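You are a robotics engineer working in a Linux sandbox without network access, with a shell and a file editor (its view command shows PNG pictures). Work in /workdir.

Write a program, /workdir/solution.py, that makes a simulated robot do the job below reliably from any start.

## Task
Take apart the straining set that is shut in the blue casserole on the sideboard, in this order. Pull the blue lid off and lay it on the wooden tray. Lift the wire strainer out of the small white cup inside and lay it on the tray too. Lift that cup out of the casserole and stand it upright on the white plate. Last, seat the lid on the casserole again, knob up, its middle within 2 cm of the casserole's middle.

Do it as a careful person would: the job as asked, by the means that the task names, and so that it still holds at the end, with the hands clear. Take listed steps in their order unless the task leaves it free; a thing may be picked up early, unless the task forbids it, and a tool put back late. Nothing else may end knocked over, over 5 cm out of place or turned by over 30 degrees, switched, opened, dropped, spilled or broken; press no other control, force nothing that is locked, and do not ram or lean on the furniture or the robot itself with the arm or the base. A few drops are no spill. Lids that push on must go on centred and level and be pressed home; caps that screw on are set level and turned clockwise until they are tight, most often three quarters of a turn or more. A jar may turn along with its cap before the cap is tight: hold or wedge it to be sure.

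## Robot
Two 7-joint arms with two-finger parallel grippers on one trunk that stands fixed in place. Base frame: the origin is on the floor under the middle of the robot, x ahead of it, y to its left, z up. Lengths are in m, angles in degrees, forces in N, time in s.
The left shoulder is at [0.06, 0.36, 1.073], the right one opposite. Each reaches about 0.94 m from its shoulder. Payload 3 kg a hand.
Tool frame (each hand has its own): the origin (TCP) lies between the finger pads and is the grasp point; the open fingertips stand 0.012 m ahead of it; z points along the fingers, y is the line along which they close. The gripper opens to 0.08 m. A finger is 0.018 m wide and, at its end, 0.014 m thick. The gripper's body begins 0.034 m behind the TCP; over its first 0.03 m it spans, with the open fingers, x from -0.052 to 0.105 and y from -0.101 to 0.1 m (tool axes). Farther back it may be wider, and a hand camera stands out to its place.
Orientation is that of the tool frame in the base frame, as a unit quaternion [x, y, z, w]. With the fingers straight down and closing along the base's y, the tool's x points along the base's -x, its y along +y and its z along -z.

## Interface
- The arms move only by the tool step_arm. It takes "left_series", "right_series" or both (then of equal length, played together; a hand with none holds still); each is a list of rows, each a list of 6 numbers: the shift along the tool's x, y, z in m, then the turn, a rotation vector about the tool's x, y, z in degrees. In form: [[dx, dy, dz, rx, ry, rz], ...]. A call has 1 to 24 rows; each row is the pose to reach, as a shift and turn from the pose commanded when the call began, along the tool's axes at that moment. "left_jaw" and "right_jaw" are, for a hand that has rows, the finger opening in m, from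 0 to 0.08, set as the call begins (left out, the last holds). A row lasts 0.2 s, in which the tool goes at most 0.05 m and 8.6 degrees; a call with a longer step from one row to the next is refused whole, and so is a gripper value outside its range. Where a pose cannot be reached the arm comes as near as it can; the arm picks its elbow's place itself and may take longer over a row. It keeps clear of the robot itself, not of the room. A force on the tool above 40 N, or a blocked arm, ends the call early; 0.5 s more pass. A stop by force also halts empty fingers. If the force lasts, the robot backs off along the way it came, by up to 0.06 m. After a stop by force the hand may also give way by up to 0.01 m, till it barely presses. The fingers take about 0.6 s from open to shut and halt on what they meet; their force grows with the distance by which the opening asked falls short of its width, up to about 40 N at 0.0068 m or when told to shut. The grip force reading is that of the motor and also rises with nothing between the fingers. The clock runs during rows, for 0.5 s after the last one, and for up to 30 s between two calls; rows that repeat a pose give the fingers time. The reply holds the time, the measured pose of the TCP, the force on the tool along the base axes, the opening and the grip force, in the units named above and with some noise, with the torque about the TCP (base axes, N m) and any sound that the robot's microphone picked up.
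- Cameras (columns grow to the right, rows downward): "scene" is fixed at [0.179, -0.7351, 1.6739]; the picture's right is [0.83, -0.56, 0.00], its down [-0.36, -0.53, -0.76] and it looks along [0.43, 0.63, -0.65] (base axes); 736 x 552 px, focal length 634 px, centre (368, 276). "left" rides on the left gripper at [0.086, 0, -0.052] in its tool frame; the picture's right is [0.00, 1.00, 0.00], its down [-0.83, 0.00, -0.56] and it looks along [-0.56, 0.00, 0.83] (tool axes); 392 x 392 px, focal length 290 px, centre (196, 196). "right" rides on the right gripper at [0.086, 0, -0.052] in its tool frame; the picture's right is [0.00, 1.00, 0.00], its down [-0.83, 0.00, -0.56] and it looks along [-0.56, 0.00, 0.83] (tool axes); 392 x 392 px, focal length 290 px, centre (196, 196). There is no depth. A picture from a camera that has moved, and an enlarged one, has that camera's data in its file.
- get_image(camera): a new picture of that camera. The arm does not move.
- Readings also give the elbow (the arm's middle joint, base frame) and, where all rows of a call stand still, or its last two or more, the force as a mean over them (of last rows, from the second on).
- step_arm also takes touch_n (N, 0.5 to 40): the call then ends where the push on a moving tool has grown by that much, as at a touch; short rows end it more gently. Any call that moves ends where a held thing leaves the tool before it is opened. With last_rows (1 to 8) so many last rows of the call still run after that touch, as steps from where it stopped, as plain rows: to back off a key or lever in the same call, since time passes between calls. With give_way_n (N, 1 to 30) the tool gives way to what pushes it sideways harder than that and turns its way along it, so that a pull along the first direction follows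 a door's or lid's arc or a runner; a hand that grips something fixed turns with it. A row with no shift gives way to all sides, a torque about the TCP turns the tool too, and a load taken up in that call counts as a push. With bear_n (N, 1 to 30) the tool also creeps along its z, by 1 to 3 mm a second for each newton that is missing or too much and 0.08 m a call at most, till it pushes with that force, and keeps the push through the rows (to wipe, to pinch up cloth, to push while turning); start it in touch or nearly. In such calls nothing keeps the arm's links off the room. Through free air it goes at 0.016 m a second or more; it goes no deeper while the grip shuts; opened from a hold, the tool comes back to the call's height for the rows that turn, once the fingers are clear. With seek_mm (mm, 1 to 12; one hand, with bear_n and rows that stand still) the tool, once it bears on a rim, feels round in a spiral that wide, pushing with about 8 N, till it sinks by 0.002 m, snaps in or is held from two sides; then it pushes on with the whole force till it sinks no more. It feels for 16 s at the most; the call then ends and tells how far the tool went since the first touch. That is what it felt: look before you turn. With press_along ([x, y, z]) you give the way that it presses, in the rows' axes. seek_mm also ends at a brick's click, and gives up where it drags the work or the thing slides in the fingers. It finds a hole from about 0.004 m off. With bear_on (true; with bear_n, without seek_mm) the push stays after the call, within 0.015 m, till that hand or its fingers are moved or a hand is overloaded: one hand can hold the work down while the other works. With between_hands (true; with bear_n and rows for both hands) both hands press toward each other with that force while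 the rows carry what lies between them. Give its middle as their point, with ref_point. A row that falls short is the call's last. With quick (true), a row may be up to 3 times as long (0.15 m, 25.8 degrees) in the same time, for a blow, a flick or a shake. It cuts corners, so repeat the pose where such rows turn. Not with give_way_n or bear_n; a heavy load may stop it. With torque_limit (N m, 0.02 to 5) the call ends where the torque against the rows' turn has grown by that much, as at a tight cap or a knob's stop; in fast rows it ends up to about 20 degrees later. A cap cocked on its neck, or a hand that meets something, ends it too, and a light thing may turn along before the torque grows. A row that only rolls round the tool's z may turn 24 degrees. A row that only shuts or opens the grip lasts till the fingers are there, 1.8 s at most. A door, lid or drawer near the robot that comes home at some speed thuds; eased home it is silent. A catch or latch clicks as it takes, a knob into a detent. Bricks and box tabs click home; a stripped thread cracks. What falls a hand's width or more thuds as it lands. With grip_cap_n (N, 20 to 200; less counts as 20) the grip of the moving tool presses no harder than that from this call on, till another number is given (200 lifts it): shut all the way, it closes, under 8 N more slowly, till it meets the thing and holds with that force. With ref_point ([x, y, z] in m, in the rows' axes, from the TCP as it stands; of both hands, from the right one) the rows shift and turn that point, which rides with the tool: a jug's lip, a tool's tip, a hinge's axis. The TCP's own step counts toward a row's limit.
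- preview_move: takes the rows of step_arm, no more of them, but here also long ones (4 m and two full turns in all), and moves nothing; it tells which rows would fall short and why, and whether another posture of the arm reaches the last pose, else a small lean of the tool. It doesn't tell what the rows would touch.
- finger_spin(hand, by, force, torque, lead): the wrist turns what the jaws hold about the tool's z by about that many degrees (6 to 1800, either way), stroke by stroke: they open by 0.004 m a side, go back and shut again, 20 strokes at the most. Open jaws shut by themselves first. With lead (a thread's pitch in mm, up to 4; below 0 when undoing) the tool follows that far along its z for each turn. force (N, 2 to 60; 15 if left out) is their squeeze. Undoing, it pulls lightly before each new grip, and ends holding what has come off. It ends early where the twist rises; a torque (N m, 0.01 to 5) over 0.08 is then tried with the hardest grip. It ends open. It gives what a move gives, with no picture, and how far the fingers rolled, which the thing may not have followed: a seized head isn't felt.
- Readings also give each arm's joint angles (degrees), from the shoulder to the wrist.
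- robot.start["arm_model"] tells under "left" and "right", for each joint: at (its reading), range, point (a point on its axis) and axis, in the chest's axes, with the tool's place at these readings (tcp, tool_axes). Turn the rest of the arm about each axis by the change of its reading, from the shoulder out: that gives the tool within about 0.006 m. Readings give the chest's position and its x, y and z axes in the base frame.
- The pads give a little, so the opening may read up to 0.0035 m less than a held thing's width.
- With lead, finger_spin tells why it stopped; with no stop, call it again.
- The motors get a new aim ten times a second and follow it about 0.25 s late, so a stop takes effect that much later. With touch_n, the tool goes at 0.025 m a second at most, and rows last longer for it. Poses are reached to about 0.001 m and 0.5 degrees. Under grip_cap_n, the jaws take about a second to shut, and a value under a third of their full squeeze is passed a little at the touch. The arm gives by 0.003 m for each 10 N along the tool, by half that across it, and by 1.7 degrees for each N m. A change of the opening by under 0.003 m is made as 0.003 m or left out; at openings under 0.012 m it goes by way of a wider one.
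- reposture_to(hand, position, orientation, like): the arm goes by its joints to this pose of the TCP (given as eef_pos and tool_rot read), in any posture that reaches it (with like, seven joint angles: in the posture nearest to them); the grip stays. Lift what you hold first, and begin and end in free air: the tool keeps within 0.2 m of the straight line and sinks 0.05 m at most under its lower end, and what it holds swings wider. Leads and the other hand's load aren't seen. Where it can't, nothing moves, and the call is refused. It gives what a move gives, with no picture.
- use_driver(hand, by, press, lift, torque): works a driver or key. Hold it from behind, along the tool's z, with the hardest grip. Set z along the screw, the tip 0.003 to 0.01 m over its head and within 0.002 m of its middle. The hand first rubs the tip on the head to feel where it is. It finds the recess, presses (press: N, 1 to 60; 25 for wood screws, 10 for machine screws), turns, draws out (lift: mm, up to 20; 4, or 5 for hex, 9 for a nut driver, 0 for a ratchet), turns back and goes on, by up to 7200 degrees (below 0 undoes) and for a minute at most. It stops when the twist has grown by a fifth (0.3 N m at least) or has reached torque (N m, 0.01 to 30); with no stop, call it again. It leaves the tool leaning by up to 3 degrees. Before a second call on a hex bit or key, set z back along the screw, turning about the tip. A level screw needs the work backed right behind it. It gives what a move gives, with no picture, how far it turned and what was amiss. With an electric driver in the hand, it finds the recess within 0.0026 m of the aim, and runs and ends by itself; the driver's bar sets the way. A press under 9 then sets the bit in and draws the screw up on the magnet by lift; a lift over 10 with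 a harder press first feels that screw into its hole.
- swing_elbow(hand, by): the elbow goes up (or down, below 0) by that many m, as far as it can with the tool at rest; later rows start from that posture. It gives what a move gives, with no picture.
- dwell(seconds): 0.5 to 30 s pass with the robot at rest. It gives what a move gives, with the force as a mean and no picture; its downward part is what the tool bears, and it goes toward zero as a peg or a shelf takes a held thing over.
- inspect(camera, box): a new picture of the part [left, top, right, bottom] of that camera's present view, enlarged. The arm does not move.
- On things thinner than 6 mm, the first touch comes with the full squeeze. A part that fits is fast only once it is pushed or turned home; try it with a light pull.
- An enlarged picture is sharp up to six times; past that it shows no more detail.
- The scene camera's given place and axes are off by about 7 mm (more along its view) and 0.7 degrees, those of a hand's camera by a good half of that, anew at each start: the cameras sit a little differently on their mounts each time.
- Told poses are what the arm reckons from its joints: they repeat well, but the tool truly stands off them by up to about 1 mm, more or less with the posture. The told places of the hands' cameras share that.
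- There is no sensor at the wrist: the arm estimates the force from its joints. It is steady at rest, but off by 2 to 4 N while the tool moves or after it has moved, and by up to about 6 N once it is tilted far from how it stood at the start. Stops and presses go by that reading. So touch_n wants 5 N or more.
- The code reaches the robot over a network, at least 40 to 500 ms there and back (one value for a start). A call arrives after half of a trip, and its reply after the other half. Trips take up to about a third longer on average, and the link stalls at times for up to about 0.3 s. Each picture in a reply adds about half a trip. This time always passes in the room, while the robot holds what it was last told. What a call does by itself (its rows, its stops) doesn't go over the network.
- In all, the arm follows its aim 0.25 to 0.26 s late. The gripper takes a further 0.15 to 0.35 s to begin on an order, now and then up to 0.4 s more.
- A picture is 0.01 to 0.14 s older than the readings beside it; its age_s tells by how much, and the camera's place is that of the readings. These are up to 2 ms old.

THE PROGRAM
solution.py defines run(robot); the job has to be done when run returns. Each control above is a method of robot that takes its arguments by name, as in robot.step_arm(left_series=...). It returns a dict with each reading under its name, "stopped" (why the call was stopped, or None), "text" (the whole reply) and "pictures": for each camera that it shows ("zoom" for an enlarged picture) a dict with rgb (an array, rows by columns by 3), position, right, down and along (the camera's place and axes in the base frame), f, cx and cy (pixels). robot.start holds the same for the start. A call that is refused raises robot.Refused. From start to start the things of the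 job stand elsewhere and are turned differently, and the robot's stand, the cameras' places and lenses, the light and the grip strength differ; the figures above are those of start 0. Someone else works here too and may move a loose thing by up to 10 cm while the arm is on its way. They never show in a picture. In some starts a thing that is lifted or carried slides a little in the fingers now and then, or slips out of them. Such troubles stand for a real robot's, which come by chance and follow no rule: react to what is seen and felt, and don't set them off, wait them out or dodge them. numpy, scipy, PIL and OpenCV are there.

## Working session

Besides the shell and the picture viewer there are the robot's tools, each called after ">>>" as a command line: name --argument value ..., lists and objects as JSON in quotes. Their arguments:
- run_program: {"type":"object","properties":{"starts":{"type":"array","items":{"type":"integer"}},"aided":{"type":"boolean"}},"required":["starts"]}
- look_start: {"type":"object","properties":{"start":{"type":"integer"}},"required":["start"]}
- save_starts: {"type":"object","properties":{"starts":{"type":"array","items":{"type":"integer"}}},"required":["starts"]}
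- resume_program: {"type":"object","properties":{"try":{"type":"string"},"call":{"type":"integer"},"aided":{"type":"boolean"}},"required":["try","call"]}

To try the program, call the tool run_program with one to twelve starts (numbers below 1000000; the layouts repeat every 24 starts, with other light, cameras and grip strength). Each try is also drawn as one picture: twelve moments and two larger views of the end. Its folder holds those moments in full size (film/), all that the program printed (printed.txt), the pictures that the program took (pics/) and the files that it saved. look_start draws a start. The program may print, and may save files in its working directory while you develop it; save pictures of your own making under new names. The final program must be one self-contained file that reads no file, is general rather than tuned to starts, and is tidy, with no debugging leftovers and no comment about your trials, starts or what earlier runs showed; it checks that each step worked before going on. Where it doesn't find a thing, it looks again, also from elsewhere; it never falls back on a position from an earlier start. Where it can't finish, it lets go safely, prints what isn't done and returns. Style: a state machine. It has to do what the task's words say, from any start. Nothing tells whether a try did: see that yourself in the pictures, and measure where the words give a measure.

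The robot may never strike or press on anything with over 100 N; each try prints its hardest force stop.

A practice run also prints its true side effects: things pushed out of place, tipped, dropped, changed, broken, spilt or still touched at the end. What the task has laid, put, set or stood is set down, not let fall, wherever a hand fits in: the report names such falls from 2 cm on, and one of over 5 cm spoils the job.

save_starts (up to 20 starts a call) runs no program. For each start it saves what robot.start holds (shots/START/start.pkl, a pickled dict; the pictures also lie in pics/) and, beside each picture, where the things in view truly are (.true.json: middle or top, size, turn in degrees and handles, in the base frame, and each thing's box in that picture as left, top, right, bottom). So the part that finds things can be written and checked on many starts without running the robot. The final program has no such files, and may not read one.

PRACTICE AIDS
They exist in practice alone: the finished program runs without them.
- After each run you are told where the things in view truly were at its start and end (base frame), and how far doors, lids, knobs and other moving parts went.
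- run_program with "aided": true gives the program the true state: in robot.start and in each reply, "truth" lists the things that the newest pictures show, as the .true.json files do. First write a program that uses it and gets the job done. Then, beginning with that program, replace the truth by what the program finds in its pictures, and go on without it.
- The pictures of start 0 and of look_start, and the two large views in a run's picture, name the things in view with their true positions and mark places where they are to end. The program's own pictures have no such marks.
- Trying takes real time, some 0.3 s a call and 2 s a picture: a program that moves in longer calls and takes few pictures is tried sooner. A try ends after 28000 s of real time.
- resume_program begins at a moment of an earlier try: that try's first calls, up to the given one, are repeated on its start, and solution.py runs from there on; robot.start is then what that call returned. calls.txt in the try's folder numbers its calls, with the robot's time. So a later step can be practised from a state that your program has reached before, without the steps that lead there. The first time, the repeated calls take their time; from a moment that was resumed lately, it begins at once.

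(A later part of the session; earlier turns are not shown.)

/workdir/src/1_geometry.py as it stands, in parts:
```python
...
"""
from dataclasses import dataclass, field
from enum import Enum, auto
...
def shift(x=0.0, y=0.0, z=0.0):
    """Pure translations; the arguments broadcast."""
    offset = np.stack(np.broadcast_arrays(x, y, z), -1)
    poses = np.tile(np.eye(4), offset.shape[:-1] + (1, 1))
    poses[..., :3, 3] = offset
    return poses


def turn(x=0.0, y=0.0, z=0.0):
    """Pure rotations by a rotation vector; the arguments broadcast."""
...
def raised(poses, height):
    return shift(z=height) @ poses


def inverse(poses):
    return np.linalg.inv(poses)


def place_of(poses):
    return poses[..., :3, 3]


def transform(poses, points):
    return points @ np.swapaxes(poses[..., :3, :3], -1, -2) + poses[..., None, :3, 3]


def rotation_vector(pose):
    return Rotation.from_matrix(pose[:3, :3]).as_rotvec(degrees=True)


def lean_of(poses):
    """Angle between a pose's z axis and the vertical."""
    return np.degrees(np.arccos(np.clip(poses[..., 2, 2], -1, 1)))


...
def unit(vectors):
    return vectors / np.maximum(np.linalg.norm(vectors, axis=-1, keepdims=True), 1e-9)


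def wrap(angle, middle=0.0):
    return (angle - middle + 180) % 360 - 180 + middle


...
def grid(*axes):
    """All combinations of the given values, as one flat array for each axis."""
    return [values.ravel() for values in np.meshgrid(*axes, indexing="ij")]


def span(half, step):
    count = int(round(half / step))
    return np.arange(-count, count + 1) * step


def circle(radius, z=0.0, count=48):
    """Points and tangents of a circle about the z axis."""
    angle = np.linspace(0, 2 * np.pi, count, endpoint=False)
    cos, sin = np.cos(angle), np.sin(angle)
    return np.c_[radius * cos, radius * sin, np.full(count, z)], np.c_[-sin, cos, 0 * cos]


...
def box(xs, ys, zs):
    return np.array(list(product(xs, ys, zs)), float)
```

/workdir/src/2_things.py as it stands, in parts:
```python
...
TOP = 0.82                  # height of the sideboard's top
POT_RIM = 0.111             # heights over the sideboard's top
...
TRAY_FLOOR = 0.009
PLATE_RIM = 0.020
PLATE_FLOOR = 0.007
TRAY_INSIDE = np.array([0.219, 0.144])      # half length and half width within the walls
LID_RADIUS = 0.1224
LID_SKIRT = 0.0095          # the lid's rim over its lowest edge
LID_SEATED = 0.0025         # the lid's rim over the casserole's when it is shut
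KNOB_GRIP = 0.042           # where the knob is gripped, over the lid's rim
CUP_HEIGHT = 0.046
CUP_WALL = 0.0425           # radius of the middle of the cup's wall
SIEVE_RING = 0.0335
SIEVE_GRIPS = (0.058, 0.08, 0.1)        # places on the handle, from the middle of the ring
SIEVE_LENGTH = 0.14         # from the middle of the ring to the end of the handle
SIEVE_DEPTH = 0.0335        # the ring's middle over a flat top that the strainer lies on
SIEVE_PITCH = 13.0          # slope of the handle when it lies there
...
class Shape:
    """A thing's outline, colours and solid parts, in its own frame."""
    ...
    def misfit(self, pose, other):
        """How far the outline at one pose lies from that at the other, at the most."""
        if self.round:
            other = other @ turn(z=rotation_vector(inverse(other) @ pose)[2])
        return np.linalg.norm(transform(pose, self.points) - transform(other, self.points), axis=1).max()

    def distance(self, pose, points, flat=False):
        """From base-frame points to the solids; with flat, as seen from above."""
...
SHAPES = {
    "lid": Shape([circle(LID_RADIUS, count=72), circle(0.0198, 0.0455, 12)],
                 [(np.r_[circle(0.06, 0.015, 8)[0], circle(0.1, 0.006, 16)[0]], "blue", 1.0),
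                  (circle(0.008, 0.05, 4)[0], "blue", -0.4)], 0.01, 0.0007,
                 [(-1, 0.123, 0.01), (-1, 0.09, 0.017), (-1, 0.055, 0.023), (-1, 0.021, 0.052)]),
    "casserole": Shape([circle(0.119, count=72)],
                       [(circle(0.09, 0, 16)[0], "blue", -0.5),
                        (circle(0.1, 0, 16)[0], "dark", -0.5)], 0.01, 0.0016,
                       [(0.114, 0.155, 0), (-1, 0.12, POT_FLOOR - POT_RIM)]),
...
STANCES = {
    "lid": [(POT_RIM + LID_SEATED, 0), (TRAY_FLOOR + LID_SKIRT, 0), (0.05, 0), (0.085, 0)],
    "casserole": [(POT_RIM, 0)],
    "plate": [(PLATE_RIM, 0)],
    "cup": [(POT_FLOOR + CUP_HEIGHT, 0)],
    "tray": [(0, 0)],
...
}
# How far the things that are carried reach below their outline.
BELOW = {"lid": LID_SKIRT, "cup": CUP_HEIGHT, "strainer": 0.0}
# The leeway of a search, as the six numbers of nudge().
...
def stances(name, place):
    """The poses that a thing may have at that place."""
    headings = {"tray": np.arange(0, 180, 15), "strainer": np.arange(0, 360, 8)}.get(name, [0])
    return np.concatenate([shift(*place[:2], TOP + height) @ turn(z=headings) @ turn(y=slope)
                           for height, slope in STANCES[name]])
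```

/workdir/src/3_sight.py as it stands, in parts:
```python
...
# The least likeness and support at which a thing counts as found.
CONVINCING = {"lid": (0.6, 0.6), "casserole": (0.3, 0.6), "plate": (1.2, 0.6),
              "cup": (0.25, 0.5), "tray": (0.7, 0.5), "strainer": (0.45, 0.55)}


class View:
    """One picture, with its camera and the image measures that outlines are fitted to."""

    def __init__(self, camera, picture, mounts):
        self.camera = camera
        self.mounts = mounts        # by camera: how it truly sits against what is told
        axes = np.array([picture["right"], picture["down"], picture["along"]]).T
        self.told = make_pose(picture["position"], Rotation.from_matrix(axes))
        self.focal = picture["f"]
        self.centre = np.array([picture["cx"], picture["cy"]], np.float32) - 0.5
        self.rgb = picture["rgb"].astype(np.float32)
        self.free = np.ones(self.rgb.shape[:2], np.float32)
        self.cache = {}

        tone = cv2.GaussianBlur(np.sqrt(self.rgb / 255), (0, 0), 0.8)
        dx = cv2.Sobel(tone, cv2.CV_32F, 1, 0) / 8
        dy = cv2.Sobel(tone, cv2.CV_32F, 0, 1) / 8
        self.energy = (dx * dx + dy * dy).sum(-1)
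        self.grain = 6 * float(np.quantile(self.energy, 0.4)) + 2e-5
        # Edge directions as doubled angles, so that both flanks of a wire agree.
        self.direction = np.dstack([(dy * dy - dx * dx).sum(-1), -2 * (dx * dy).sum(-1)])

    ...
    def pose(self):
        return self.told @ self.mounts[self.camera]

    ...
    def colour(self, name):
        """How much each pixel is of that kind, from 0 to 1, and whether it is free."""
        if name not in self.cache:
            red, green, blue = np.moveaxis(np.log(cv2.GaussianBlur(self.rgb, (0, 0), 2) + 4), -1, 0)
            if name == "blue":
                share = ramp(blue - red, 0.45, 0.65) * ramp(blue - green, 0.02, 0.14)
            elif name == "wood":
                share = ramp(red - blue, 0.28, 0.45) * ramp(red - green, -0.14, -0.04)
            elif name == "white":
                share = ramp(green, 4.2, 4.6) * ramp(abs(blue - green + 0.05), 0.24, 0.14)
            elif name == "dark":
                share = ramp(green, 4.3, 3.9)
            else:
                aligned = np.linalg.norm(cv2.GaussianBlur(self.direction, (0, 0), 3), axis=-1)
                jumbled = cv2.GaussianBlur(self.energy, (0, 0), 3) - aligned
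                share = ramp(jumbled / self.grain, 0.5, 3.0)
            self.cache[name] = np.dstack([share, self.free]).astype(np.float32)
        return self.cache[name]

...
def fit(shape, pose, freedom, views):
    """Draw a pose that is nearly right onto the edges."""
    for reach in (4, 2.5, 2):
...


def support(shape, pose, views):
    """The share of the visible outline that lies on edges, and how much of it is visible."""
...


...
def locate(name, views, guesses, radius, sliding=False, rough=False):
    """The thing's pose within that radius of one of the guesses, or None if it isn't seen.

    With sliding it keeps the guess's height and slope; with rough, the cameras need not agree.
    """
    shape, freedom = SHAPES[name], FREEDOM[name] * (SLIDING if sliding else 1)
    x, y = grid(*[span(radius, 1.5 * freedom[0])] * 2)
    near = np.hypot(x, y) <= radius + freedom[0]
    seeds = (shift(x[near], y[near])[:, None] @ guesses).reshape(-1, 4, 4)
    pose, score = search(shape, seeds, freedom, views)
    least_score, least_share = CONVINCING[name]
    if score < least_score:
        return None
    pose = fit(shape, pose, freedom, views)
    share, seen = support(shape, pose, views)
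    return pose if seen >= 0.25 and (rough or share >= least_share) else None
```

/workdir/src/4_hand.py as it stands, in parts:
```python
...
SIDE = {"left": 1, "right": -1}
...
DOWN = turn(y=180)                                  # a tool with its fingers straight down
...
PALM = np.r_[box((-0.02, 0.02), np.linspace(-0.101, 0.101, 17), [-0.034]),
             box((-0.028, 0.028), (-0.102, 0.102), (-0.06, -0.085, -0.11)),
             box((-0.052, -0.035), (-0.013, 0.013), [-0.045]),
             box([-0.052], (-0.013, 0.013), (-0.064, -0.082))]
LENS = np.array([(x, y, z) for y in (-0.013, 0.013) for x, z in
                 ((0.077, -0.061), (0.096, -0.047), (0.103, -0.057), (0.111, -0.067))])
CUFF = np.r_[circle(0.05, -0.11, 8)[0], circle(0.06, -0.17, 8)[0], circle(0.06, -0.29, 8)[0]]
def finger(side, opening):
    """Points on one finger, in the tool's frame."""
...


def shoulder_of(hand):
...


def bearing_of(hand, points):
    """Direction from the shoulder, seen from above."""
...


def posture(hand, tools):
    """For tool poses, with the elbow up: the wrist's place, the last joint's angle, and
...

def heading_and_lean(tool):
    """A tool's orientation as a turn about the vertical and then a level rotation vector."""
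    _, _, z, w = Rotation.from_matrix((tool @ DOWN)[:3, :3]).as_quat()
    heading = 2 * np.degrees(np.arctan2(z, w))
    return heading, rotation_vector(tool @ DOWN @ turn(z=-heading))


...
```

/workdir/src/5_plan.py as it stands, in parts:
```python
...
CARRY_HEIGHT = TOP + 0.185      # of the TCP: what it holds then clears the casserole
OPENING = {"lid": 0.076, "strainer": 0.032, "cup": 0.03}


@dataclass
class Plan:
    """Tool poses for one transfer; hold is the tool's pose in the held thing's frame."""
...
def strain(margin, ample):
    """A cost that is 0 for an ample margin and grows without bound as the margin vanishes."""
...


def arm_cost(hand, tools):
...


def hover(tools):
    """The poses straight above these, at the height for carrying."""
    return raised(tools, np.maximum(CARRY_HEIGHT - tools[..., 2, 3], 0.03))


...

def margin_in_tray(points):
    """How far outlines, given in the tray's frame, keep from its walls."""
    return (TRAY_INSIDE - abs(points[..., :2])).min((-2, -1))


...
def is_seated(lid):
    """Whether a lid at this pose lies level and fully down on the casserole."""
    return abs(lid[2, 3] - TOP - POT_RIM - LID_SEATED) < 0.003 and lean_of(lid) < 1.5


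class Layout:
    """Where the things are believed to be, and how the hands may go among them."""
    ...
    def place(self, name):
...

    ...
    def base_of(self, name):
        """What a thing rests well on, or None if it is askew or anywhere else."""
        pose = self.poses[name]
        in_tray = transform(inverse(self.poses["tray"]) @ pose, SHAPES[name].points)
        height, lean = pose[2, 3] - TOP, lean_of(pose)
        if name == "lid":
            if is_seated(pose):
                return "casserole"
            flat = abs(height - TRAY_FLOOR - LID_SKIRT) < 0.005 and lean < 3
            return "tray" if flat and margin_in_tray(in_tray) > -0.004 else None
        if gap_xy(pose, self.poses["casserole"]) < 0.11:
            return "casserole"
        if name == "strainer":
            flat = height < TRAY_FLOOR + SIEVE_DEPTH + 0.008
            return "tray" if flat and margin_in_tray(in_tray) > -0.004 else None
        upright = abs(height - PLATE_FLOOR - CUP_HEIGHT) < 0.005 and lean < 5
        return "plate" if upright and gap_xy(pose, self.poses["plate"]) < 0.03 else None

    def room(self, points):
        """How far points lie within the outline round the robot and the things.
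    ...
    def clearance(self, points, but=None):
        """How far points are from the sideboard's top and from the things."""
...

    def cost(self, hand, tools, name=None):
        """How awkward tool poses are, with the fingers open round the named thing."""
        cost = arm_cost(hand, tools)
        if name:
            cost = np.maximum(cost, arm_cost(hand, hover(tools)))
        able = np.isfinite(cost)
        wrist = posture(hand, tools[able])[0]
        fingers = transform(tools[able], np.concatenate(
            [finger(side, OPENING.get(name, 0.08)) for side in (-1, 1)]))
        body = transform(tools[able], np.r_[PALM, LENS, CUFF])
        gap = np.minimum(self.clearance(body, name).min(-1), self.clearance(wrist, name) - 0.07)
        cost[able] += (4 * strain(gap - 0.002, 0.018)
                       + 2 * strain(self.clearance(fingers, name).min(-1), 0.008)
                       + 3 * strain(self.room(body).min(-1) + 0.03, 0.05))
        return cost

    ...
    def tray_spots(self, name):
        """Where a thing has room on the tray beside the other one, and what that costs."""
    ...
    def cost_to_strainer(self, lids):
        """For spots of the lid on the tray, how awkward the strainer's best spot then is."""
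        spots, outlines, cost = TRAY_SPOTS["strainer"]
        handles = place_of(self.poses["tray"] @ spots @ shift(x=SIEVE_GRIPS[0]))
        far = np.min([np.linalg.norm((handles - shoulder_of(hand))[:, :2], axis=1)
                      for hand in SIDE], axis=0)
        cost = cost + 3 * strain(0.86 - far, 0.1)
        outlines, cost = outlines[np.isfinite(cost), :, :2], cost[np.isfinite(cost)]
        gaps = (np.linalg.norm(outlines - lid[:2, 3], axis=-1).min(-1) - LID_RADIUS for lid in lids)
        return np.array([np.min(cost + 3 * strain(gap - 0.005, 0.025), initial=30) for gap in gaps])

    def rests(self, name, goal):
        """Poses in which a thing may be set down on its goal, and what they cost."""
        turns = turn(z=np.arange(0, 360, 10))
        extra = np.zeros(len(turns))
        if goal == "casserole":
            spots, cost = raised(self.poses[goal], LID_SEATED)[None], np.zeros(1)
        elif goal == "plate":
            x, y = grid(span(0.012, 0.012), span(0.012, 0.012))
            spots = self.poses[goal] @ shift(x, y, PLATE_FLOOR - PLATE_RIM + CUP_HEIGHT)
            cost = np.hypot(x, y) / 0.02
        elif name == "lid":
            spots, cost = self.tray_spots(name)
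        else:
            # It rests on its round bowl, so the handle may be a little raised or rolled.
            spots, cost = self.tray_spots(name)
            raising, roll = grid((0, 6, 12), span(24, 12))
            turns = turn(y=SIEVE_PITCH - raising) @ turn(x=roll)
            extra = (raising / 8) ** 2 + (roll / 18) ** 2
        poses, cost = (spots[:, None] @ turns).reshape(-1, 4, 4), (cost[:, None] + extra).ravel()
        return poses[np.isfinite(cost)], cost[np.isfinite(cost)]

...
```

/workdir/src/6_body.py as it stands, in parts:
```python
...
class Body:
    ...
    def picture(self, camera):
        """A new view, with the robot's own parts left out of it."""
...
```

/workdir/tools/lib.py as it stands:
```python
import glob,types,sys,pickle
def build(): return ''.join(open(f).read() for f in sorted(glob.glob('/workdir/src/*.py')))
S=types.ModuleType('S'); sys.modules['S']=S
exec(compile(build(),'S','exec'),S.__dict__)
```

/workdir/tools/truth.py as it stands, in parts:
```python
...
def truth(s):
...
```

```bash
cd /workdir && cp -r src src_v1 && python3 - <<'E'
import re
def sub(path, old, new, count=1):
    s=open(path).read()
    assert s.count(old)>=1, (path, old)
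    open(path,'w').write(s.replace(old,new,count))
p='src/1_geometry.py'
sub(p,'from dataclasses import','from contextlib import suppress\nfrom dataclasses import')
p='src/2_things.py'
sub(p,'PLATE_FLOOR = 0.007','PLATE_FLOOR = 0.004')
sub(p,'KNOB_GRIP = 0.042 ','KNOB_GRIP = 0.040 ')
sub(p,'SIEVE_RING = 0.0335\n','CUP_GRIP = 0.007            # how far under its rim the wall is gripped\nSIEVE_RING = 0.0335\n')
sub(p,'SIEVE_DEPTH = 0.0335 ','SIEVE_DEPTH = 0.037  ')
sub(p,'''        return np.linalg.norm(transform(pose, self.points) - transform(other, self.points), axis=1).max()
''','''        apart = transform(pose, self.points) - transform(other, self.points)
        return np.linalg.norm(apart, axis=1).max()
''')
sub(p,'Shape([circle(0.119, count=72)]','Shape([circle(0.12, count=72)]')
sub(p,'"dark", -0.5)], 0.01, 0.0016,','"dark", -0.5)], 0.01, 0.0008,')
sub(p,'''    "lid": [(POT_RIM + LID_SEATED, 0), (TRAY_FLOOR + LID_SKIRT, 0), (0.05, 0), (0.085, 0)],''',
'''    "lid": [(POT_RIM + LID_SEATED, 0), (TRAY_FLOOR + LID_SKIRT, 0),
            (0.04, 10), (0.075, 20), (POT_RIM, 12)],''')
sub(p,'''# How far the things that are carried reach below their outline.
BELOW = {"lid": LID_SKIRT, "cup": CUP_HEIGHT, "strainer": 0.0}''','''# How far the things that are carried reach below their outline.
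BELOW = {"lid": 0.004, "cup": CUP_HEIGHT, "strainer": 0.025}''')
sub(p,'''    headings = {"tray": np.arange(0, 180, 15), "strainer": np.arange(0, 360, 8)}.get(name, [0])
    return np.concatenate([shift(*place[:2], TOP + height) @ turn(z=headings) @ turn(y=slope)
                           for height, slope in STANCES[name]])
''','''    poses = []
    for height, slope in STANCES[name]:
        step = {"tray": 15, "strainer": 8}.get(name, 45 if slope else 360)
        headings = np.arange(0, 180 if name == "tray" else 360, step)
        poses.append(shift(*place[:2], TOP + height) @ turn(z=headings) @ turn(y=slope))
    return np.concatenate(poses)
''')
p='src/3_sight.py'
sub(p,'''CONVINCING = {"lid": (0.6, 0.6), "casserole": (0.3, 0.6), "plate": (1.2, 0.6),''','''CONVINCING = {"lid": (0.6, 0.6), "casserole": (0.2, 0.7), "plate": (1.2, 0.6),''')
sub(p,'''        self.rgb = picture["rgb"].astype(np.float32)
''','''        self.rgb = picture["rgb"]
''')
sub(p,'np.sqrt(self.rgb / 255), (0, 0), 0.8)','np.sqrt(self.rgb / np.float32(255)), (0, 0), 0.8)')
sub(p,'''            red, green, blue = np.moveaxis(np.log(cv2.GaussianBlur(self.rgb, (0, 0), 2) + 4), -1, 0)
''','''            smooth = cv2.GaussianBlur(self.rgb.astype(np.float32), (0, 0), 2)
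            red, green, blue = np.moveaxis(np.log(smooth + 4), -1, 0)
''')
s=open(p).read()
i=s.index('    least_score, least_share = CONVINCING[name]')
s=s[:i]+'''    pose = fit(shape, pose, freedom, views)
    share, seen = support(shape, pose, views)
    for view in views:
        view.cache.clear()
    least_score, least_share = CONVINCING[name]
    found = score >= least_score and seen >= LEAST_SEEN and (rough or share >= least_share)
    return pose if found else None


'''
s=s.replace('''

class View:''','''
LEAST_SEEN = 0.25           # of a thing's outline, summed over the views


class View:''',1).replace('(0.45, 0.55)}\n\nLEAST','(0.45, 0.55)}\nLEAST')
open(p,'w').write(s)

p='src/4_hand.py'
s=open(p).read()
i=s.index('def heading_and_lean')
s=s[:i]+'''def heading_and_lean(pose):
    """An orientation as a turn about the vertical and then a level rotation vector."""
    _, _, z, w = Rotation.from_matrix(pose[:3, :3]).as_quat()
    heading = 2 * np.degrees(np.arctan2(z, w))
    return heading, rotation_vector(pose @ turn(z=-heading))


def route(hand, start, end, pace, hold=DOWN):
    """Tool poses along a straight line, turning the way round that the last joint allows.

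    With a hold, what is held that way leans no more in between than at the ends.
    """
    ends, hold = np.array([start, end]), shift(*-place_of(hold)) @ hold
    (heading, lean), (last_heading, last_lean) = map(heading_and_lean, ends @ inverse(hold))
    twists, bearings = posture(hand, ends)[1], bearing_of(hand, place_of(ends))
    turning = wrap(last_heading - heading, np.diff(SIDE[hand] * twists + bearings)[0])
    travel, leaning = place_of(end) - place_of(start), last_lean - lean
    count = 1 + int(max(np.linalg.norm(travel) / pace, np.linalg.norm([turning, *leaning]) / 7))
    share = np.arange(1, count + 1) / count
    return (shift(*(place_of(start) + share[:, None] * travel).T)
            @ turn(*(lean + share[:, None] * leaning).T) @ turn(z=heading + share * turning) @ hold)


'''
open(p,'w').write(s)

p='src/5_plan.py'
s=open(p).read()
i,j=s.index('def hover(tools)'),s.index('def margin_in_tray')
s=s[:i]+'''def reach_cost(hand, places):
    """A rough measure of how hard it is to work at these places."""
    return 3 * strain(0.86 - np.linalg.norm((places - shoulder_of(hand))[:, :2], axis=1), 0.1)


def hover(tools, least=0.03):
    """The poses straight above these, at the height for carrying or so much higher."""
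    return raised(tools, np.maximum(CARRY_HEIGHT - tools[..., 2, 3], least))


def backed(tools):
    """The poses a little above these, from which the fingers slide along their pads."""
    across = tools[..., :3, 1]
    upward = unit((0, 0, 1) - across * across[..., 2:])
    return shift(*np.moveaxis(0.02 * upward, -1, 0)) @ tools


def grips(name):
    """Ways to hold a thing, as the tool's poses in its frame, and what they cost.

    The lid is held by its knob, the cup by its wall and the strainer by its handle.
    """
    out, up, way, tilt, roll = grid(*{
        "lid": ([0], [KNOB_GRIP], [0], span(50, 5), [0]),
        "cup": ([CUP_WALL], [-CUP_GRIP], (-90, 90), span(30, 6), [0]),
        "strainer": (SIEVE_GRIPS, [0.003], (0, 180), span(36, 6), span(24, 4))}[name])
    holds = shift(out, 0, up) @ turn(z=way) @ turn(x=roll) @ DOWN @ turn(y=tilt)
    fits = SHAPES[name].distance(np.eye(4), transform(holds, np.r_[PALM, LENS])).min(-1) > 0.004
    return holds[fits], ((tilt / 40) ** 2 + (roll / 24) ** 2 + 10 * out)[fits]


'''+s[j:]
s=s.replace('''    """Whether a lid at this pose lies level and fully down on the casserole."""
    return abs(lid[2, 3] - TOP - POT_RIM - LID_SEATED) < 0.003 and lean_of(lid) < 1.5
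''','''    """Whether a lid at this pose lies fully down on the casserole, all round."""
    heights = transform(lid, circle(LID_RADIUS)[0])[:, 2]
    return abs(heights - TOP - POT_RIM - LID_SEATED).max() < 0.0035
''')
s=s.replace('''            flat = height < TRAY_FLOOR + SIEVE_DEPTH + 0.008
            return''','''            outline = transform(pose, SHAPES[name].points)
            flat = (height < TRAY_FLOOR + SIEVE_DEPTH + 0.008
                    and SHAPES["lid"].distance(self.poses["lid"], outline, flat=True).min() > -0.002)
            return''')
s=s.replace('''        body = transform(tools[able], np.r_[PALM, LENS, CUFF])
''','''        body = np.concatenate([transform(poses, np.r_[PALM, LENS, CUFF])
                               for poses in (tools[able], backed(tools[able]))], axis=1)
''')
s=s.replace('''        far = np.min([np.linalg.norm((handles - shoulder_of(hand))[:, :2], axis=1)
                      for hand in SIDE], axis=0)
        cost = cost + 3 * strain(0.86 - far, 0.1)
''','''        cost = cost + np.minimum(reach_cost("left", handles), reach_cost("right", handles))
''')
i=s.index('    def rests(self')
s=s[:i]+'''    def rests(self, name, goal, hand):
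        """Poses in which a hand may set a thing down on its goal, and what they cost."""
        turns = turn(z=np.arange(0, 360, 10))
        extra = np.zeros(len(turns))
        if goal == "casserole":
            spots, cost = raised(self.poses[goal], LID_SEATED)[None], np.zeros(1)
        elif goal == "plate":
            x, y = grid(span(0.012, 0.012), span(0.012, 0.012))
            spots = self.poses[goal] @ shift(x, y, PLATE_FLOOR - PLATE_RIM + CUP_HEIGHT)
            cost = np.hypot(x, y) / 0.02
        else:
            spots, cost = self.tray_spots(name)
        if name == "strainer":
            # It rests on its round bowl, so the handle may be a little raised or rolled.
            raising, roll = grid((0, 6, 12), span(16, 8))
            turns = turn(y=SIEVE_PITCH - raising) @ turn(x=roll)
            extra = (raising / 8) ** 2 + (roll / 12) ** 2
            handles = place_of(spots @ shift(x=SIEVE_GRIPS[0]))
            likely = np.argsort(cost + reach_cost(hand, handles))[:MOST_SPOTS]
            spots, cost = spots[likely], cost[likely]
        return (spots[:, None] @ turns).reshape(-1, 4, 4), (cost[:, None] + extra).ravel()

    def release(self, hand, name, hold, rests):
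        """The best tool pose to set a thing down in, held that way, and its cost."""
        tools, cost = rests[0] @ hold, rests[1]
        if len(tools) == 0:
            return None, np.inf
        rough = cost + arm_cost(hand, tools) + self.clearance_cost(transform(tools, CORNERS), name)
        likely = np.argsort(rough)[:100]
        tools, cost = tools[likely], cost[likely] + self.cost(hand, tools[likely], name)
        return tools[cost.argmin()], cost.min()

    def plan(self, name, goal):
        """The least awkward way to take a thing to its goal, or None if there is none."""
        holds, hold_costs = grips(name)
        spins = turn(z=np.arange(0, 360, 6) if SHAPES[name].round else [0])
        grasps = self.poses[name] @ spins @ holds[:, None]
        options = [Plan(hand, costs.min() + hold_cost, hold, tools[costs.argmin()], None)
                   for hand in SIDE for hold, hold_cost, tools, costs
                   in zip(holds, hold_costs, grasps, self.cost(hand, grasps, name))]
        rests = {hand: self.rests(name, goal, hand) for hand in SIDE}
        best, least = None, np.inf
        for option in sorted(options, key=lambda option: option.cost):
            poses, costs = rests[option.hand]
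            cheap = option.cost + costs < least
            option.release, cost = self.release(option.hand, name, option.hold,
                                                (poses[cheap], costs[cheap]))
            if option.cost + cost < least:
                best, least = option, option.cost + cost
        return best


'''
s=s.replace('''        gap = np.minimum(self.clearance(body, name).min(-1), self.clearance(wrist, name) - 0.07)
        cost[able] += (4 * strain(gap - 0.002, 0.018)
''','''        cost[able] += (self.clearance_cost(body, name)
                       + 4 * strain(self.clearance(wrist, name) - 0.072, 0.018)
''')
s=s.replace('''    def cost(self, hand, tools, name=None):''','''    def clearance_cost(self, points, but):
        return 4 * strain(self.clearance(points, but).min(-1) - 0.002, 0.018)

    def cost(self, hand, tools, name=None):''')
s=s.replace('''OPENING = {"lid": 0.076, "strainer": 0.032, "cup": 0.03}
''','''OPENING = {"lid": 0.076, "strainer": 0.032, "cup": 0.03}
MOST_SPOTS = 1000               # that are tried for the strainer
CORNERS = np.r_[box([0], (-0.101, -0.05, 0.05, 0.101), [-0.034]), [(0.096, 0, -0.047)]]
''')
open(p,'w').write(s)
E
cat > tools/t_plan.py <<'E'
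import sys,time,resource; sys.path.insert(0,'/workdir/tools')
from lib import S; from S import *
from truth import truth
def layout(s):
    T=truth(s); c=T['casserole']
    L=Layout(shift(*c['centre'][:2],TOP+POT_RIM+LID_SEATED),shift(*T['white plate']['centre'][:2],TOP+PLATE_RIM),shift(*T['wooden tray']['centre'][:2],TOP)@turn(z=T['wooden tray']['yaw']))
    F=shift(*c['centre'][:2],0)@turn(z=c['yaw'])
    return L,F
def desc(L,p,name):
    o='%-5s %.1f'%(p.hand,p.cost)
    for t in (p.grasp,p.release):
        w,tw,sp=posture(p.hand,t)
        body=transform(t,np.r_[PALM,LENS,CUFF]); f=transform(t,np.concatenate([finger(s,OPENING[name]) for s in(-1,1)]))
        o+=' [ln %2.0f tw %4.0f sp %3.0f b %2.0f f %2.0f rm %3.0f]'%(180-lean_of(t),tw,sp*1e3,min(99,L.clearance(body,name).min()*1e3),min(99,L.clearance(f,name).min()*1e3),L.room(body).min()*1e3)
    r=route(p.hand,hover(p.grasp),hover(p.release),0.025,p.hold)
    o+=' path sp %3.0f'%(1e3*posture(p.hand,r)[2].min())
    return o
if __name__=='__main__':
  only=[a for a in sys.argv[1:] if not a.isdigit()]
  for s in [int(a) for a in sys.argv[1:] if a.isdigit()] or range(24):
    L,F=layout(s)
    for k,(name,goal) in enumerate((('lid','tray'),('strainer','tray'),('cup','plate'),('lid','casserole'))):
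        t0=time.time()
        if k==1:
            L.poses['cup']=F@shift(0,-.045,.872); L.poses['strainer']=F@shift(.04,-.045,.9065)@turn(z=180)@turn(y=21.5)@turn(x=-3)
        p=L.plan(name,goal)
        if p is None: print(s,name,'NONE'); break
        x=''
        if name=='strainer':
            e=Rotation.from_matrix((p.release@inverse(p.hold))[:3,:3]).as_euler('ZYX',degrees=True)
            x='s %.3f z %s x %.1f rest %s'%(p.hold[0,3],np.round(p.hold[:3,2],2),p.hold[0,0],np.round(e[1:]))
        if not only or name in only: print('%2d %-8s'%(s,name),desc(L,p,name),x,'%.1fs'%(time.time()-t0))
        L.poses[name]=p.release@inverse(p.hold); L.on[name]=goal
  print(resource.getrusage(0).ru_maxrss/1e3,'MB')
E
python3 tools/t_plan.py 0 1 2 3 4 5 19 20 21
```

```text
 0 lid      right 0.9 [ln 35 tw   80 sp  40 b 27 f 68 rm  55] [ln 35 tw    1 sp  21 b 32 f 35 rm  99] path sp  21  2.3s
 0 strainer right 3.1 [ln 16 tw  -85 sp  65 b  9 f  7 rm  36] [ln 16 tw  -41 sp  38 b 15 f  8 rm 136] path sp  26 s 0.058 z [ 0.31  0.33 -0.89] x -1.0 rest [ 7. -8.] 0.4s
 0 cup      left  2.4 [ln 12 tw   -2 sp  86 b  8 f 25 rm  23] [ln 12 tw  -48 sp  37 b 34 f  9 rm  25] path sp  74  0.2s
 0 lid      right 1.1 [ln 35 tw    1 sp  21 b 30 f 35 rm  99] [ln 35 tw  -79 sp  38 b 27 f 68 rm  82] path sp  23  0.0s
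 1 lid      right 0.0 [ln  0 tw    1 sp  84 b 77 f 68 rm  80] [ln  0 tw   -0 sp  71 b 79 f 37 rm  94] path sp  89  6.5s
 1 strainer right 4.1 [ln 19 tw  -67 sp 111 b  6 f  8 rm  41] [ln 12 tw -151 sp  81 b 13 f  9 rm  19] path sp  85 s 0.058 z [ 0.21  0.33 -0.92] x -1.0 rest [13. -8.] 0.5s
 1 cup      right 2.4 [ln 12 tw  -49 sp  79 b  8 f 25 rm  32] [ln 12 tw   76 sp  55 b 51 f  9 rm  27] path sp  41  0.1s
 1 lid      right 0.0 [ln  0 tw   -0 sp  71 b 79 f 37 rm  94] [ln  0 tw    3 sp  84 b 77 f 68 rm  80] path sp  89  0.1s
 2 lid      right 0.1 [ln 10 tw   -3 sp  71 b 73 f 68 rm  99] [ln 10 tw    1 sp  56 b 60 f 36 rm  53] path sp  45  4.1s
 2 strainer right 3.0 [ln 16 tw  -68 sp  55 b  9 f  7 rm  47] [ln 13 tw -113 sp  96 b 11 f  8 rm  15] path sp  50 s 0.058 z [ 0.31  0.33 -0.89] x -1.0 rest [13. -8.] 0.3s
 2 cup      right 2.4 [ln 12 tw  -50 sp  61 b  8 f 25 rm  38] [ln 12 tw   86 sp  42 b 36 f  9 rm  35] path sp  16  0.1s
 2 lid      right 0.1 [ln 10 tw    1 sp  56 b 60 f 36 rm  53] [ln 10 tw   -5 sp  71 b 73 f 68 rm  99] path sp  55  0.1s
 3 lid      right 0.0 [ln  0 tw    2 sp  90 b 77 f 68 rm  60] [ln  0 tw    0 sp  75 b 78 f 37 rm  96] path sp  90  5.5s
 3 strainer right 7.9 [ln 23 tw  -60 sp  53 b  4 f  8 rm   2] [ln 14 tw -158 sp  72 b 10 f  8 rm   5] path sp  44 s 0.058 z [ 0.1   0.34 -0.93] x -1.0 rest [13. -8.] 0.6s
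 3 cup      right 2.6 [ln 12 tw   81 sp  53 b  8 f 25 rm  17] [ln 12 tw -105 sp  46 b 51 f  9 rm  42] path sp  18  0.2s
 3 lid      right 0.0 [ln  0 tw    0 sp  75 b 78 f 37 rm  96] [ln  0 tw   -0 sp  90 b 77 f 68 rm  60] path sp  84  0.1s
 4 lid      right 0.0 [ln  0 tw   -2 sp  74 b 77 f 68 rm 142] [ln  0 tw   -2 sp  72 b 65 f 37 rm  70] path sp  76  5.5s
 4 strainer right 2.4 [ln 20 tw  -52 sp  44 b 13 f  8 rm 110] [ln 16 tw  -77 sp  67 b 18 f  7 rm  46] path sp  47 s 0.058 z [ 0.31  0.39 -0.87] x -1.0 rest [13. -8.] 0.3s
 4 cup      left  2.4 [ln 12 tw  -37 sp  95 b  8 f 25 rm 113] [ln 12 tw   82 sp  49 b 51 f  9 rm  11] path sp  39  0.2s
 4 lid      right 0.0 [ln  0 tw   -2 sp  72 b 65 f 37 rm  70] [ln  0 tw    4 sp  74 b 77 f 68 rm 150] path sp  68  0.1s
 5 lid      right 0.7 [ln 30 tw   75 sp  39 b 36 f 68 rm 129] [ln 30 tw   -7 sp  24 b 19 f 35 rm 137] path sp  23  1.9s
 5 strainer right 2.4 [ln 20 tw  -89 sp  94 b 13 f  8 rm 103] [ln 19 tw   82 sp  41 b 12 f  8 rm  57] path sp  35 s 0.058 z [ 0.31  0.39 -0.87] x -1.0 rest [ 7. -8.] 0.5s
 5 cup      left  2.4 [ln 12 tw    3 sp  96 b  8 f 25 rm 108] [ln 12 tw    1 sp  52 b 51 f  9 rm  89] path sp  99  0.2s
 5 lid      right 0.8 [ln 30 tw    4 sp  24 b 19 f 35 rm 136] [ln 30 tw   79 sp  45 b 36 f 68 rm 125] path sp  33  0.0s
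19 lid      right 0.5 [ln 25 tw   58 sp  37 b 45 f 68 rm  60] [ln 25 tw    1 sp  27 b 43 f 35 rm  92] path sp  23  3.1s
19 strainer right 3.1 [ln 16 tw  -91 sp 107 b  9 f  7 rm  40] [ln 13 tw  -46 sp  52 b 11 f  8 rm 128] path sp  38 s 0.058 z [ 0.31  0.33 -0.89] x -1.0 rest [13. -8.] 0.5s
19 cup      right 2.4 [ln 12 tw   52 sp  89 b  8 f 25 rm  24] [ln 12 tw  -24 sp  56 b 51 f  9 rm  27] path sp  39  0.2s
19 lid      right 0.6 [ln 25 tw    1 sp  27 b 43 f 35 rm  92] [ln 25 tw   58 sp  37 b 45 f 68 rm  60] path sp  37  0.0s
20 lid      right 1.2 [ln 40 tw  -91 sp  42 b 19 f 68 rm 132] [ln 40 tw   12 sp  13 b 24 f 35 rm  92] path sp   9  1.8s
20 strainer right 4.2 [ln 19 tw  -82 sp  63 b  6 f  8 rm  74] [ln 12 tw   57 sp  60 b 12 f  4 rm 115] path sp  54 s 0.058 z [ 0.21  0.33 -0.92] x -1.0 rest [  1. -16.] 1.2s
20 cup      left  2.4 [ln 12 tw   -2 sp  84 b  8 f 25 rm  71] [ln 12 tw   -2 sp  46 b 51 f  9 rm  21] path sp  83  0.3s
20 lid      right 2.2 [ln 40 tw   12 sp  13 b 15 f 35 rm  92] [ln 40 tw  -89 sp  35 b 19 f 68 rm 138] path sp   8  0.0s
21 lid      right 1.2 [ln 40 tw  -98 sp  45 b 19 f 68 rm 182] [ln 40 tw    5 sp  14 b 21 f 35 rm 139] path sp  12  1.9s
21 strainer right 2.4 [ln 20 tw  -86 sp  97 b 13 f  8 rm 116] [ln 19 tw   92 sp  31 b 12 f  8 rm  64] path sp  34 s 0.058 z [ 0.31  0.39 -0.87] x -1.0 rest [ 7. -8.] 0.5s
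21 cup      left  2.4 [ln 12 tw    2 sp  89 b  8 f 25 rm 121] [ln 12 tw   -2 sp  52 b 51 f  9 rm  72] path sp  96  0.2s
21 lid      right 1.8 [ln 40 tw    5 sp  14 b 21 f 35 rm 139] [ln 40 tw  -97 sp  38 b 19 f 68 rm 188] path sp  11  0.0s
224.376 MB
```

```bash
cd /workdir && cat > /tmp/p3.py <<'E'
import sys; sys.path.insert(0,'/workdir/tools')
from t_plan import *
for s in (3,1):
    L,F=layout(s)
    p=L.plan('lid','tray'); L.poses['lid']=p.release@inverse(p.hold); L.on['lid']='tray'
    L.poses['cup']=F@shift(0,-.045,.872); L.poses['strainer']=F@shift(.04,-.045,.9065)@turn(z=180)@turn(y=21.5)@turn(x=-3)
    holds,hc=grips('strainer'); G=L.poses['strainer']@holds
    print(s,np.round(L.poses['strainer'][:3,[0,3]].T,3))
    for hand in SIDE:
        body=transform(G,np.r_[PALM,LENS,CUFF]); b=L.clearance(body,'strainer').min(-1)
        b2=L.clearance(transform(backed(G),np.r_[PALM,LENS,CUFF]),'strainer').min(-1)
        c=L.cost(hand,G,'strainer')
        for k in np.argsort(-np.minimum(b,b2))[:14]:
            w,tw,sp=posture(hand,G[k]); sp2=posture(hand,hover(G[k]))[2]
            print(hand,'s %.3f z %s x %.0f b %.0f %.0f tw %.0f sp %.0f %.0f rm %.0f cost %.1f+%.1f'%(holds[k][0,3],np.round(holds[k][:3,2],2),holds[k][0,0],b[k]*1e3,b2[k]*1e3,tw,sp*1e3,sp2*1e3,1e3*L.room(body[k]).min(),c[k],hc[k]))
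E
python3 /tmp/p3.py
```

```text
3 [[-0.     0.93  -0.367]
 [ 0.678 -0.16   0.906]]
left s 0.058 z [ 0.5   0.35 -0.79] x 1 b 13 31 tw -63 sp -48 -63 rm 31 cost inf+2.1
left s 0.058 z [ 0.31  0.39 -0.87] x -1 b 13 28 tw 116 sp -26 -40 rm 7 cost inf+1.8
left s 0.058 z [ 0.21  0.4  -0.89] x -1 b 10 23 tw 115 sp -16 -28 rm -4 cost inf+1.7
left s 0.058 z [ 0.31  0.33 -0.89] x -1 b 9 28 tw 117 sp -21 -27 rm 23 cost inf+1.5
left s 0.058 z [ 0.5   0.3  -0.81] x 1 b 8 28 tw -61 sp -36 -51 rm 35 cost inf+1.8
left s 0.058 z [ 0.41  0.37 -0.83] x 1 b 8 20 tw -63 sp -37 -52 rm 19 cost inf+1.9
left s 0.058 z [ 0.41  0.31 -0.86] x 1 b 8 22 tw -62 sp -24 -39 rm 31 cost inf+1.6
left s 0.058 z [ 0.1   0.4  -0.91] x -1 b 7 17 tw 114 sp -14 -20 rm -13 cost inf+1.6
left s 0.058 z [ 0.21  0.33 -0.92] x -1 b 6 26 tw 115 sp -17 -23 rm 13 cost inf+1.4
left s 0.058 z [ 0.41  0.25 -0.88] x 1 b 5 24 tw -60 sp -12 -27 rm 35 cost inf+1.4
left s 0.058 z [ 0.31  0.26 -0.91] x -1 b 5 24 tw 118 sp -23 -27 rm 32 cost inf+1.2
left s 0.058 z [ 0.    0.41 -0.91] x -1 b 4 12 tw 109 sp -4 -19 rm -23 cost inf+1.6
left s 0.058 z [ 0.1   0.34 -0.93] x -1 b 4 23 tw 112 sp -9 -20 rm 2 cost inf+1.3
left s 0.058 z [ 0.5   0.24 -0.83] x 1 b 3 23 tw -59 sp -24 -39 rm 39 cost inf+1.6
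right s 0.058 z [ 0.5   0.35 -0.79] x 1 b 13 31 tw 110 sp -7 -13 rm 31 cost inf+2.1
right s 0.058 z [ 0.31  0.39 -0.87] x -1 b 13 28 tw -64 sp 61 44 rm 7 cost 0.8+1.8
right s 0.058 z [ 0.21  0.4  -0.89] x -1 b 10 23 tw -62 sp 50 33 rm -4 cost 2.0+1.7
right s 0.058 z [ 0.31  0.33 -0.89] x -1 b 9 28 tw -64 sp 74 57 rm 23 cost 1.5+1.5
right s 0.058 z [ 0.5   0.3  -0.81] x 1 b 8 28 tw 109 sp -4 -10 rm 35 cost inf+1.8
right s 0.058 z [ 0.41  0.37 -0.83] x 1 b 8 20 tw 114 sp -13 -17 rm 19 cost inf+1.9
right s 0.058 z [ 0.41  0.31 -0.86] x 1 b 8 22 tw 113 sp -11 -15 rm 31 cost inf+1.6
right s 0.058 z [ 0.1   0.4  -0.91] x -1 b 7 17 tw -60 sp 39 22 rm -13 cost 4.6+1.6
right s 0.058 z [ 0.21  0.33 -0.92] x -1 b 6 26 tw -62 sp 64 46 rm 13 cost 2.9+1.4
right s 0.058 z [ 0.41  0.25 -0.88] x 1 b 5 24 tw 112 sp -9 -13 rm 35 cost inf+1.4
right s 0.058 z [ 0.31  0.26 -0.91] x -1 b 5 24 tw -65 sp 88 70 rm 32 cost 4.4+1.2
right s 0.058 z [ 0.    0.41 -0.91] x -1 b 4 12 tw -59 sp 28 12 rm -23 cost 13.8+1.6
right s 0.058 z [ 0.1   0.34 -0.93] x -1 b 4 23 tw -60 sp 53 36 rm 2 cost 6.6+1.3
right s 0.058 z [ 0.5   0.24 -0.83] x 1 b 3 23 tw 107 sp -1 -6 rm 39 cost inf+1.6
1 [[-0.     0.93  -0.367]
 [ 0.636 -0.26   0.906]]
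left s 0.058 z [ 0.5   0.35 -0.79] x 1 b 13 31 tw -56 sp -79 -93 rm 42 cost inf+2.1
left s 0.058 z [ 0.31  0.39 -0.87] x -1 b 13 28 tw 123 sp -52 -65 rm 29 cost inf+1.8
left s 0.058 z [ 0.21  0.4  -0.89] x -1 b 10 23 tw 122 sp -39 -51 rm 24 cost inf+1.7
left s 0.058 z [ 0.31  0.33 -0.89] x -1 b 9 28 tw 124 sp -40 -53 rm 46 cost inf+1.5
left s 0.058 z [ 0.5   0.3  -0.81] x 1 b 8 28 tw -54 sp -68 -82 rm 55 cost inf+1.8
left s 0.058 z [ 0.41  0.37 -0.83] x 1 b 8 20 tw -57 sp -66 -79 rm 35 cost inf+1.9
left s 0.058 z [ 0.41  0.31 -0.86] x 1 b 8 22 tw -55 sp -54 -68 rm 51 cost inf+1.6
left s 0.058 z [ 0.1   0.4  -0.91] x -1 b 7 17 tw 120 sp -27 -36 rm 21 cost inf+1.6
left s 0.058 z [ 0.21  0.33 -0.92] x -1 b 6 26 tw 123 sp -32 -39 rm 41 cost inf+1.4
left s 0.058 z [ 0.41  0.25 -0.88] x 1 b 5 24 tw -53 sp -43 -57 rm 59 cost inf+1.4
left s 0.058 z [ 0.31  0.26 -0.91] x -1 b 5 24 tw 126 sp -39 -42 rm 58 cost inf+1.2
left s 0.058 z [ 0.    0.41 -0.91] x -1 b 4 12 tw 119 sp -24 -32 rm 18 cost inf+1.6
left s 0.058 z [ 0.1   0.34 -0.93] x -1 b 4 23 tw 122 sp -29 -35 rm 38 cost inf+1.3
left s 0.058 z [ 0.5   0.24 -0.83] x 1 b 3 23 tw -52 sp -57 -72 rm 60 cost inf+1.6
right s 0.058 z [ 0.5   0.35 -0.79] x 1 b 13 31 tw 102 sp 9 3 rm 42 cost 4.1+2.1
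right s 0.058 z [ 0.31  0.39 -0.87] x -1 b 13 28 tw -70 sp 115 112 rm 29 cost 0.6+1.8
right s 0.058 z [ 0.21  0.4  -0.89] x -1 b 10 23 tw -67 sp 122 103 rm 24 cost 1.1+1.7
right s 0.058 z [ 0.31  0.33 -0.89] x -1 b 9 28 tw -70 sp 105 126 rm 46 cost 1.5+1.5
right s 0.058 z [ 0.5   0.3  -0.81] x 1 b 8 28 tw 101 sp 13 6 rm 55 cost 4.3+1.8
right s 0.058 z [ 0.41  0.37 -0.83] x 1 b 8 20 tw 106 sp 1 -2 rm 35 cost inf+1.9
right s 0.058 z [ 0.41  0.31 -0.86] x 1 b 8 22 tw 105 sp 3 -0 rm 51 cost inf+1.6
right s 0.058 z [ 0.1   0.4  -0.91] x -1 b 7 17 tw -64 sp 114 95 rm 21 cost 2.1+1.6
right s 0.058 z [ 0.21  0.33 -0.92] x -1 b 6 26 tw -67 sp 111 117 rm 41 cost 2.8+1.4
right s 0.058 z [ 0.41  0.25 -0.88] x 1 b 5 24 tw 104 sp 5 2 rm 59 cost 7.8+1.4
right s 0.058 z [ 0.31  0.26 -0.91] x -1 b 5 24 tw -71 sp 95 122 rm 58 cost 4.4+1.2
right s 0.058 z [ 0.    0.41 -0.91] x -1 b 4 12 tw -62 sp 105 88 rm 18 cost 4.7+1.6
right s 0.058 z [ 0.1   0.34 -0.93] x -1 b 4 23 tw -64 sp 118 110 rm 38 cost 6.2+1.3
right s 0.058 z [ 0.5   0.24 -0.83] x 1 b 3 23 tw 99 sp 16 10 rm 60 cost 9.5+1.6
```

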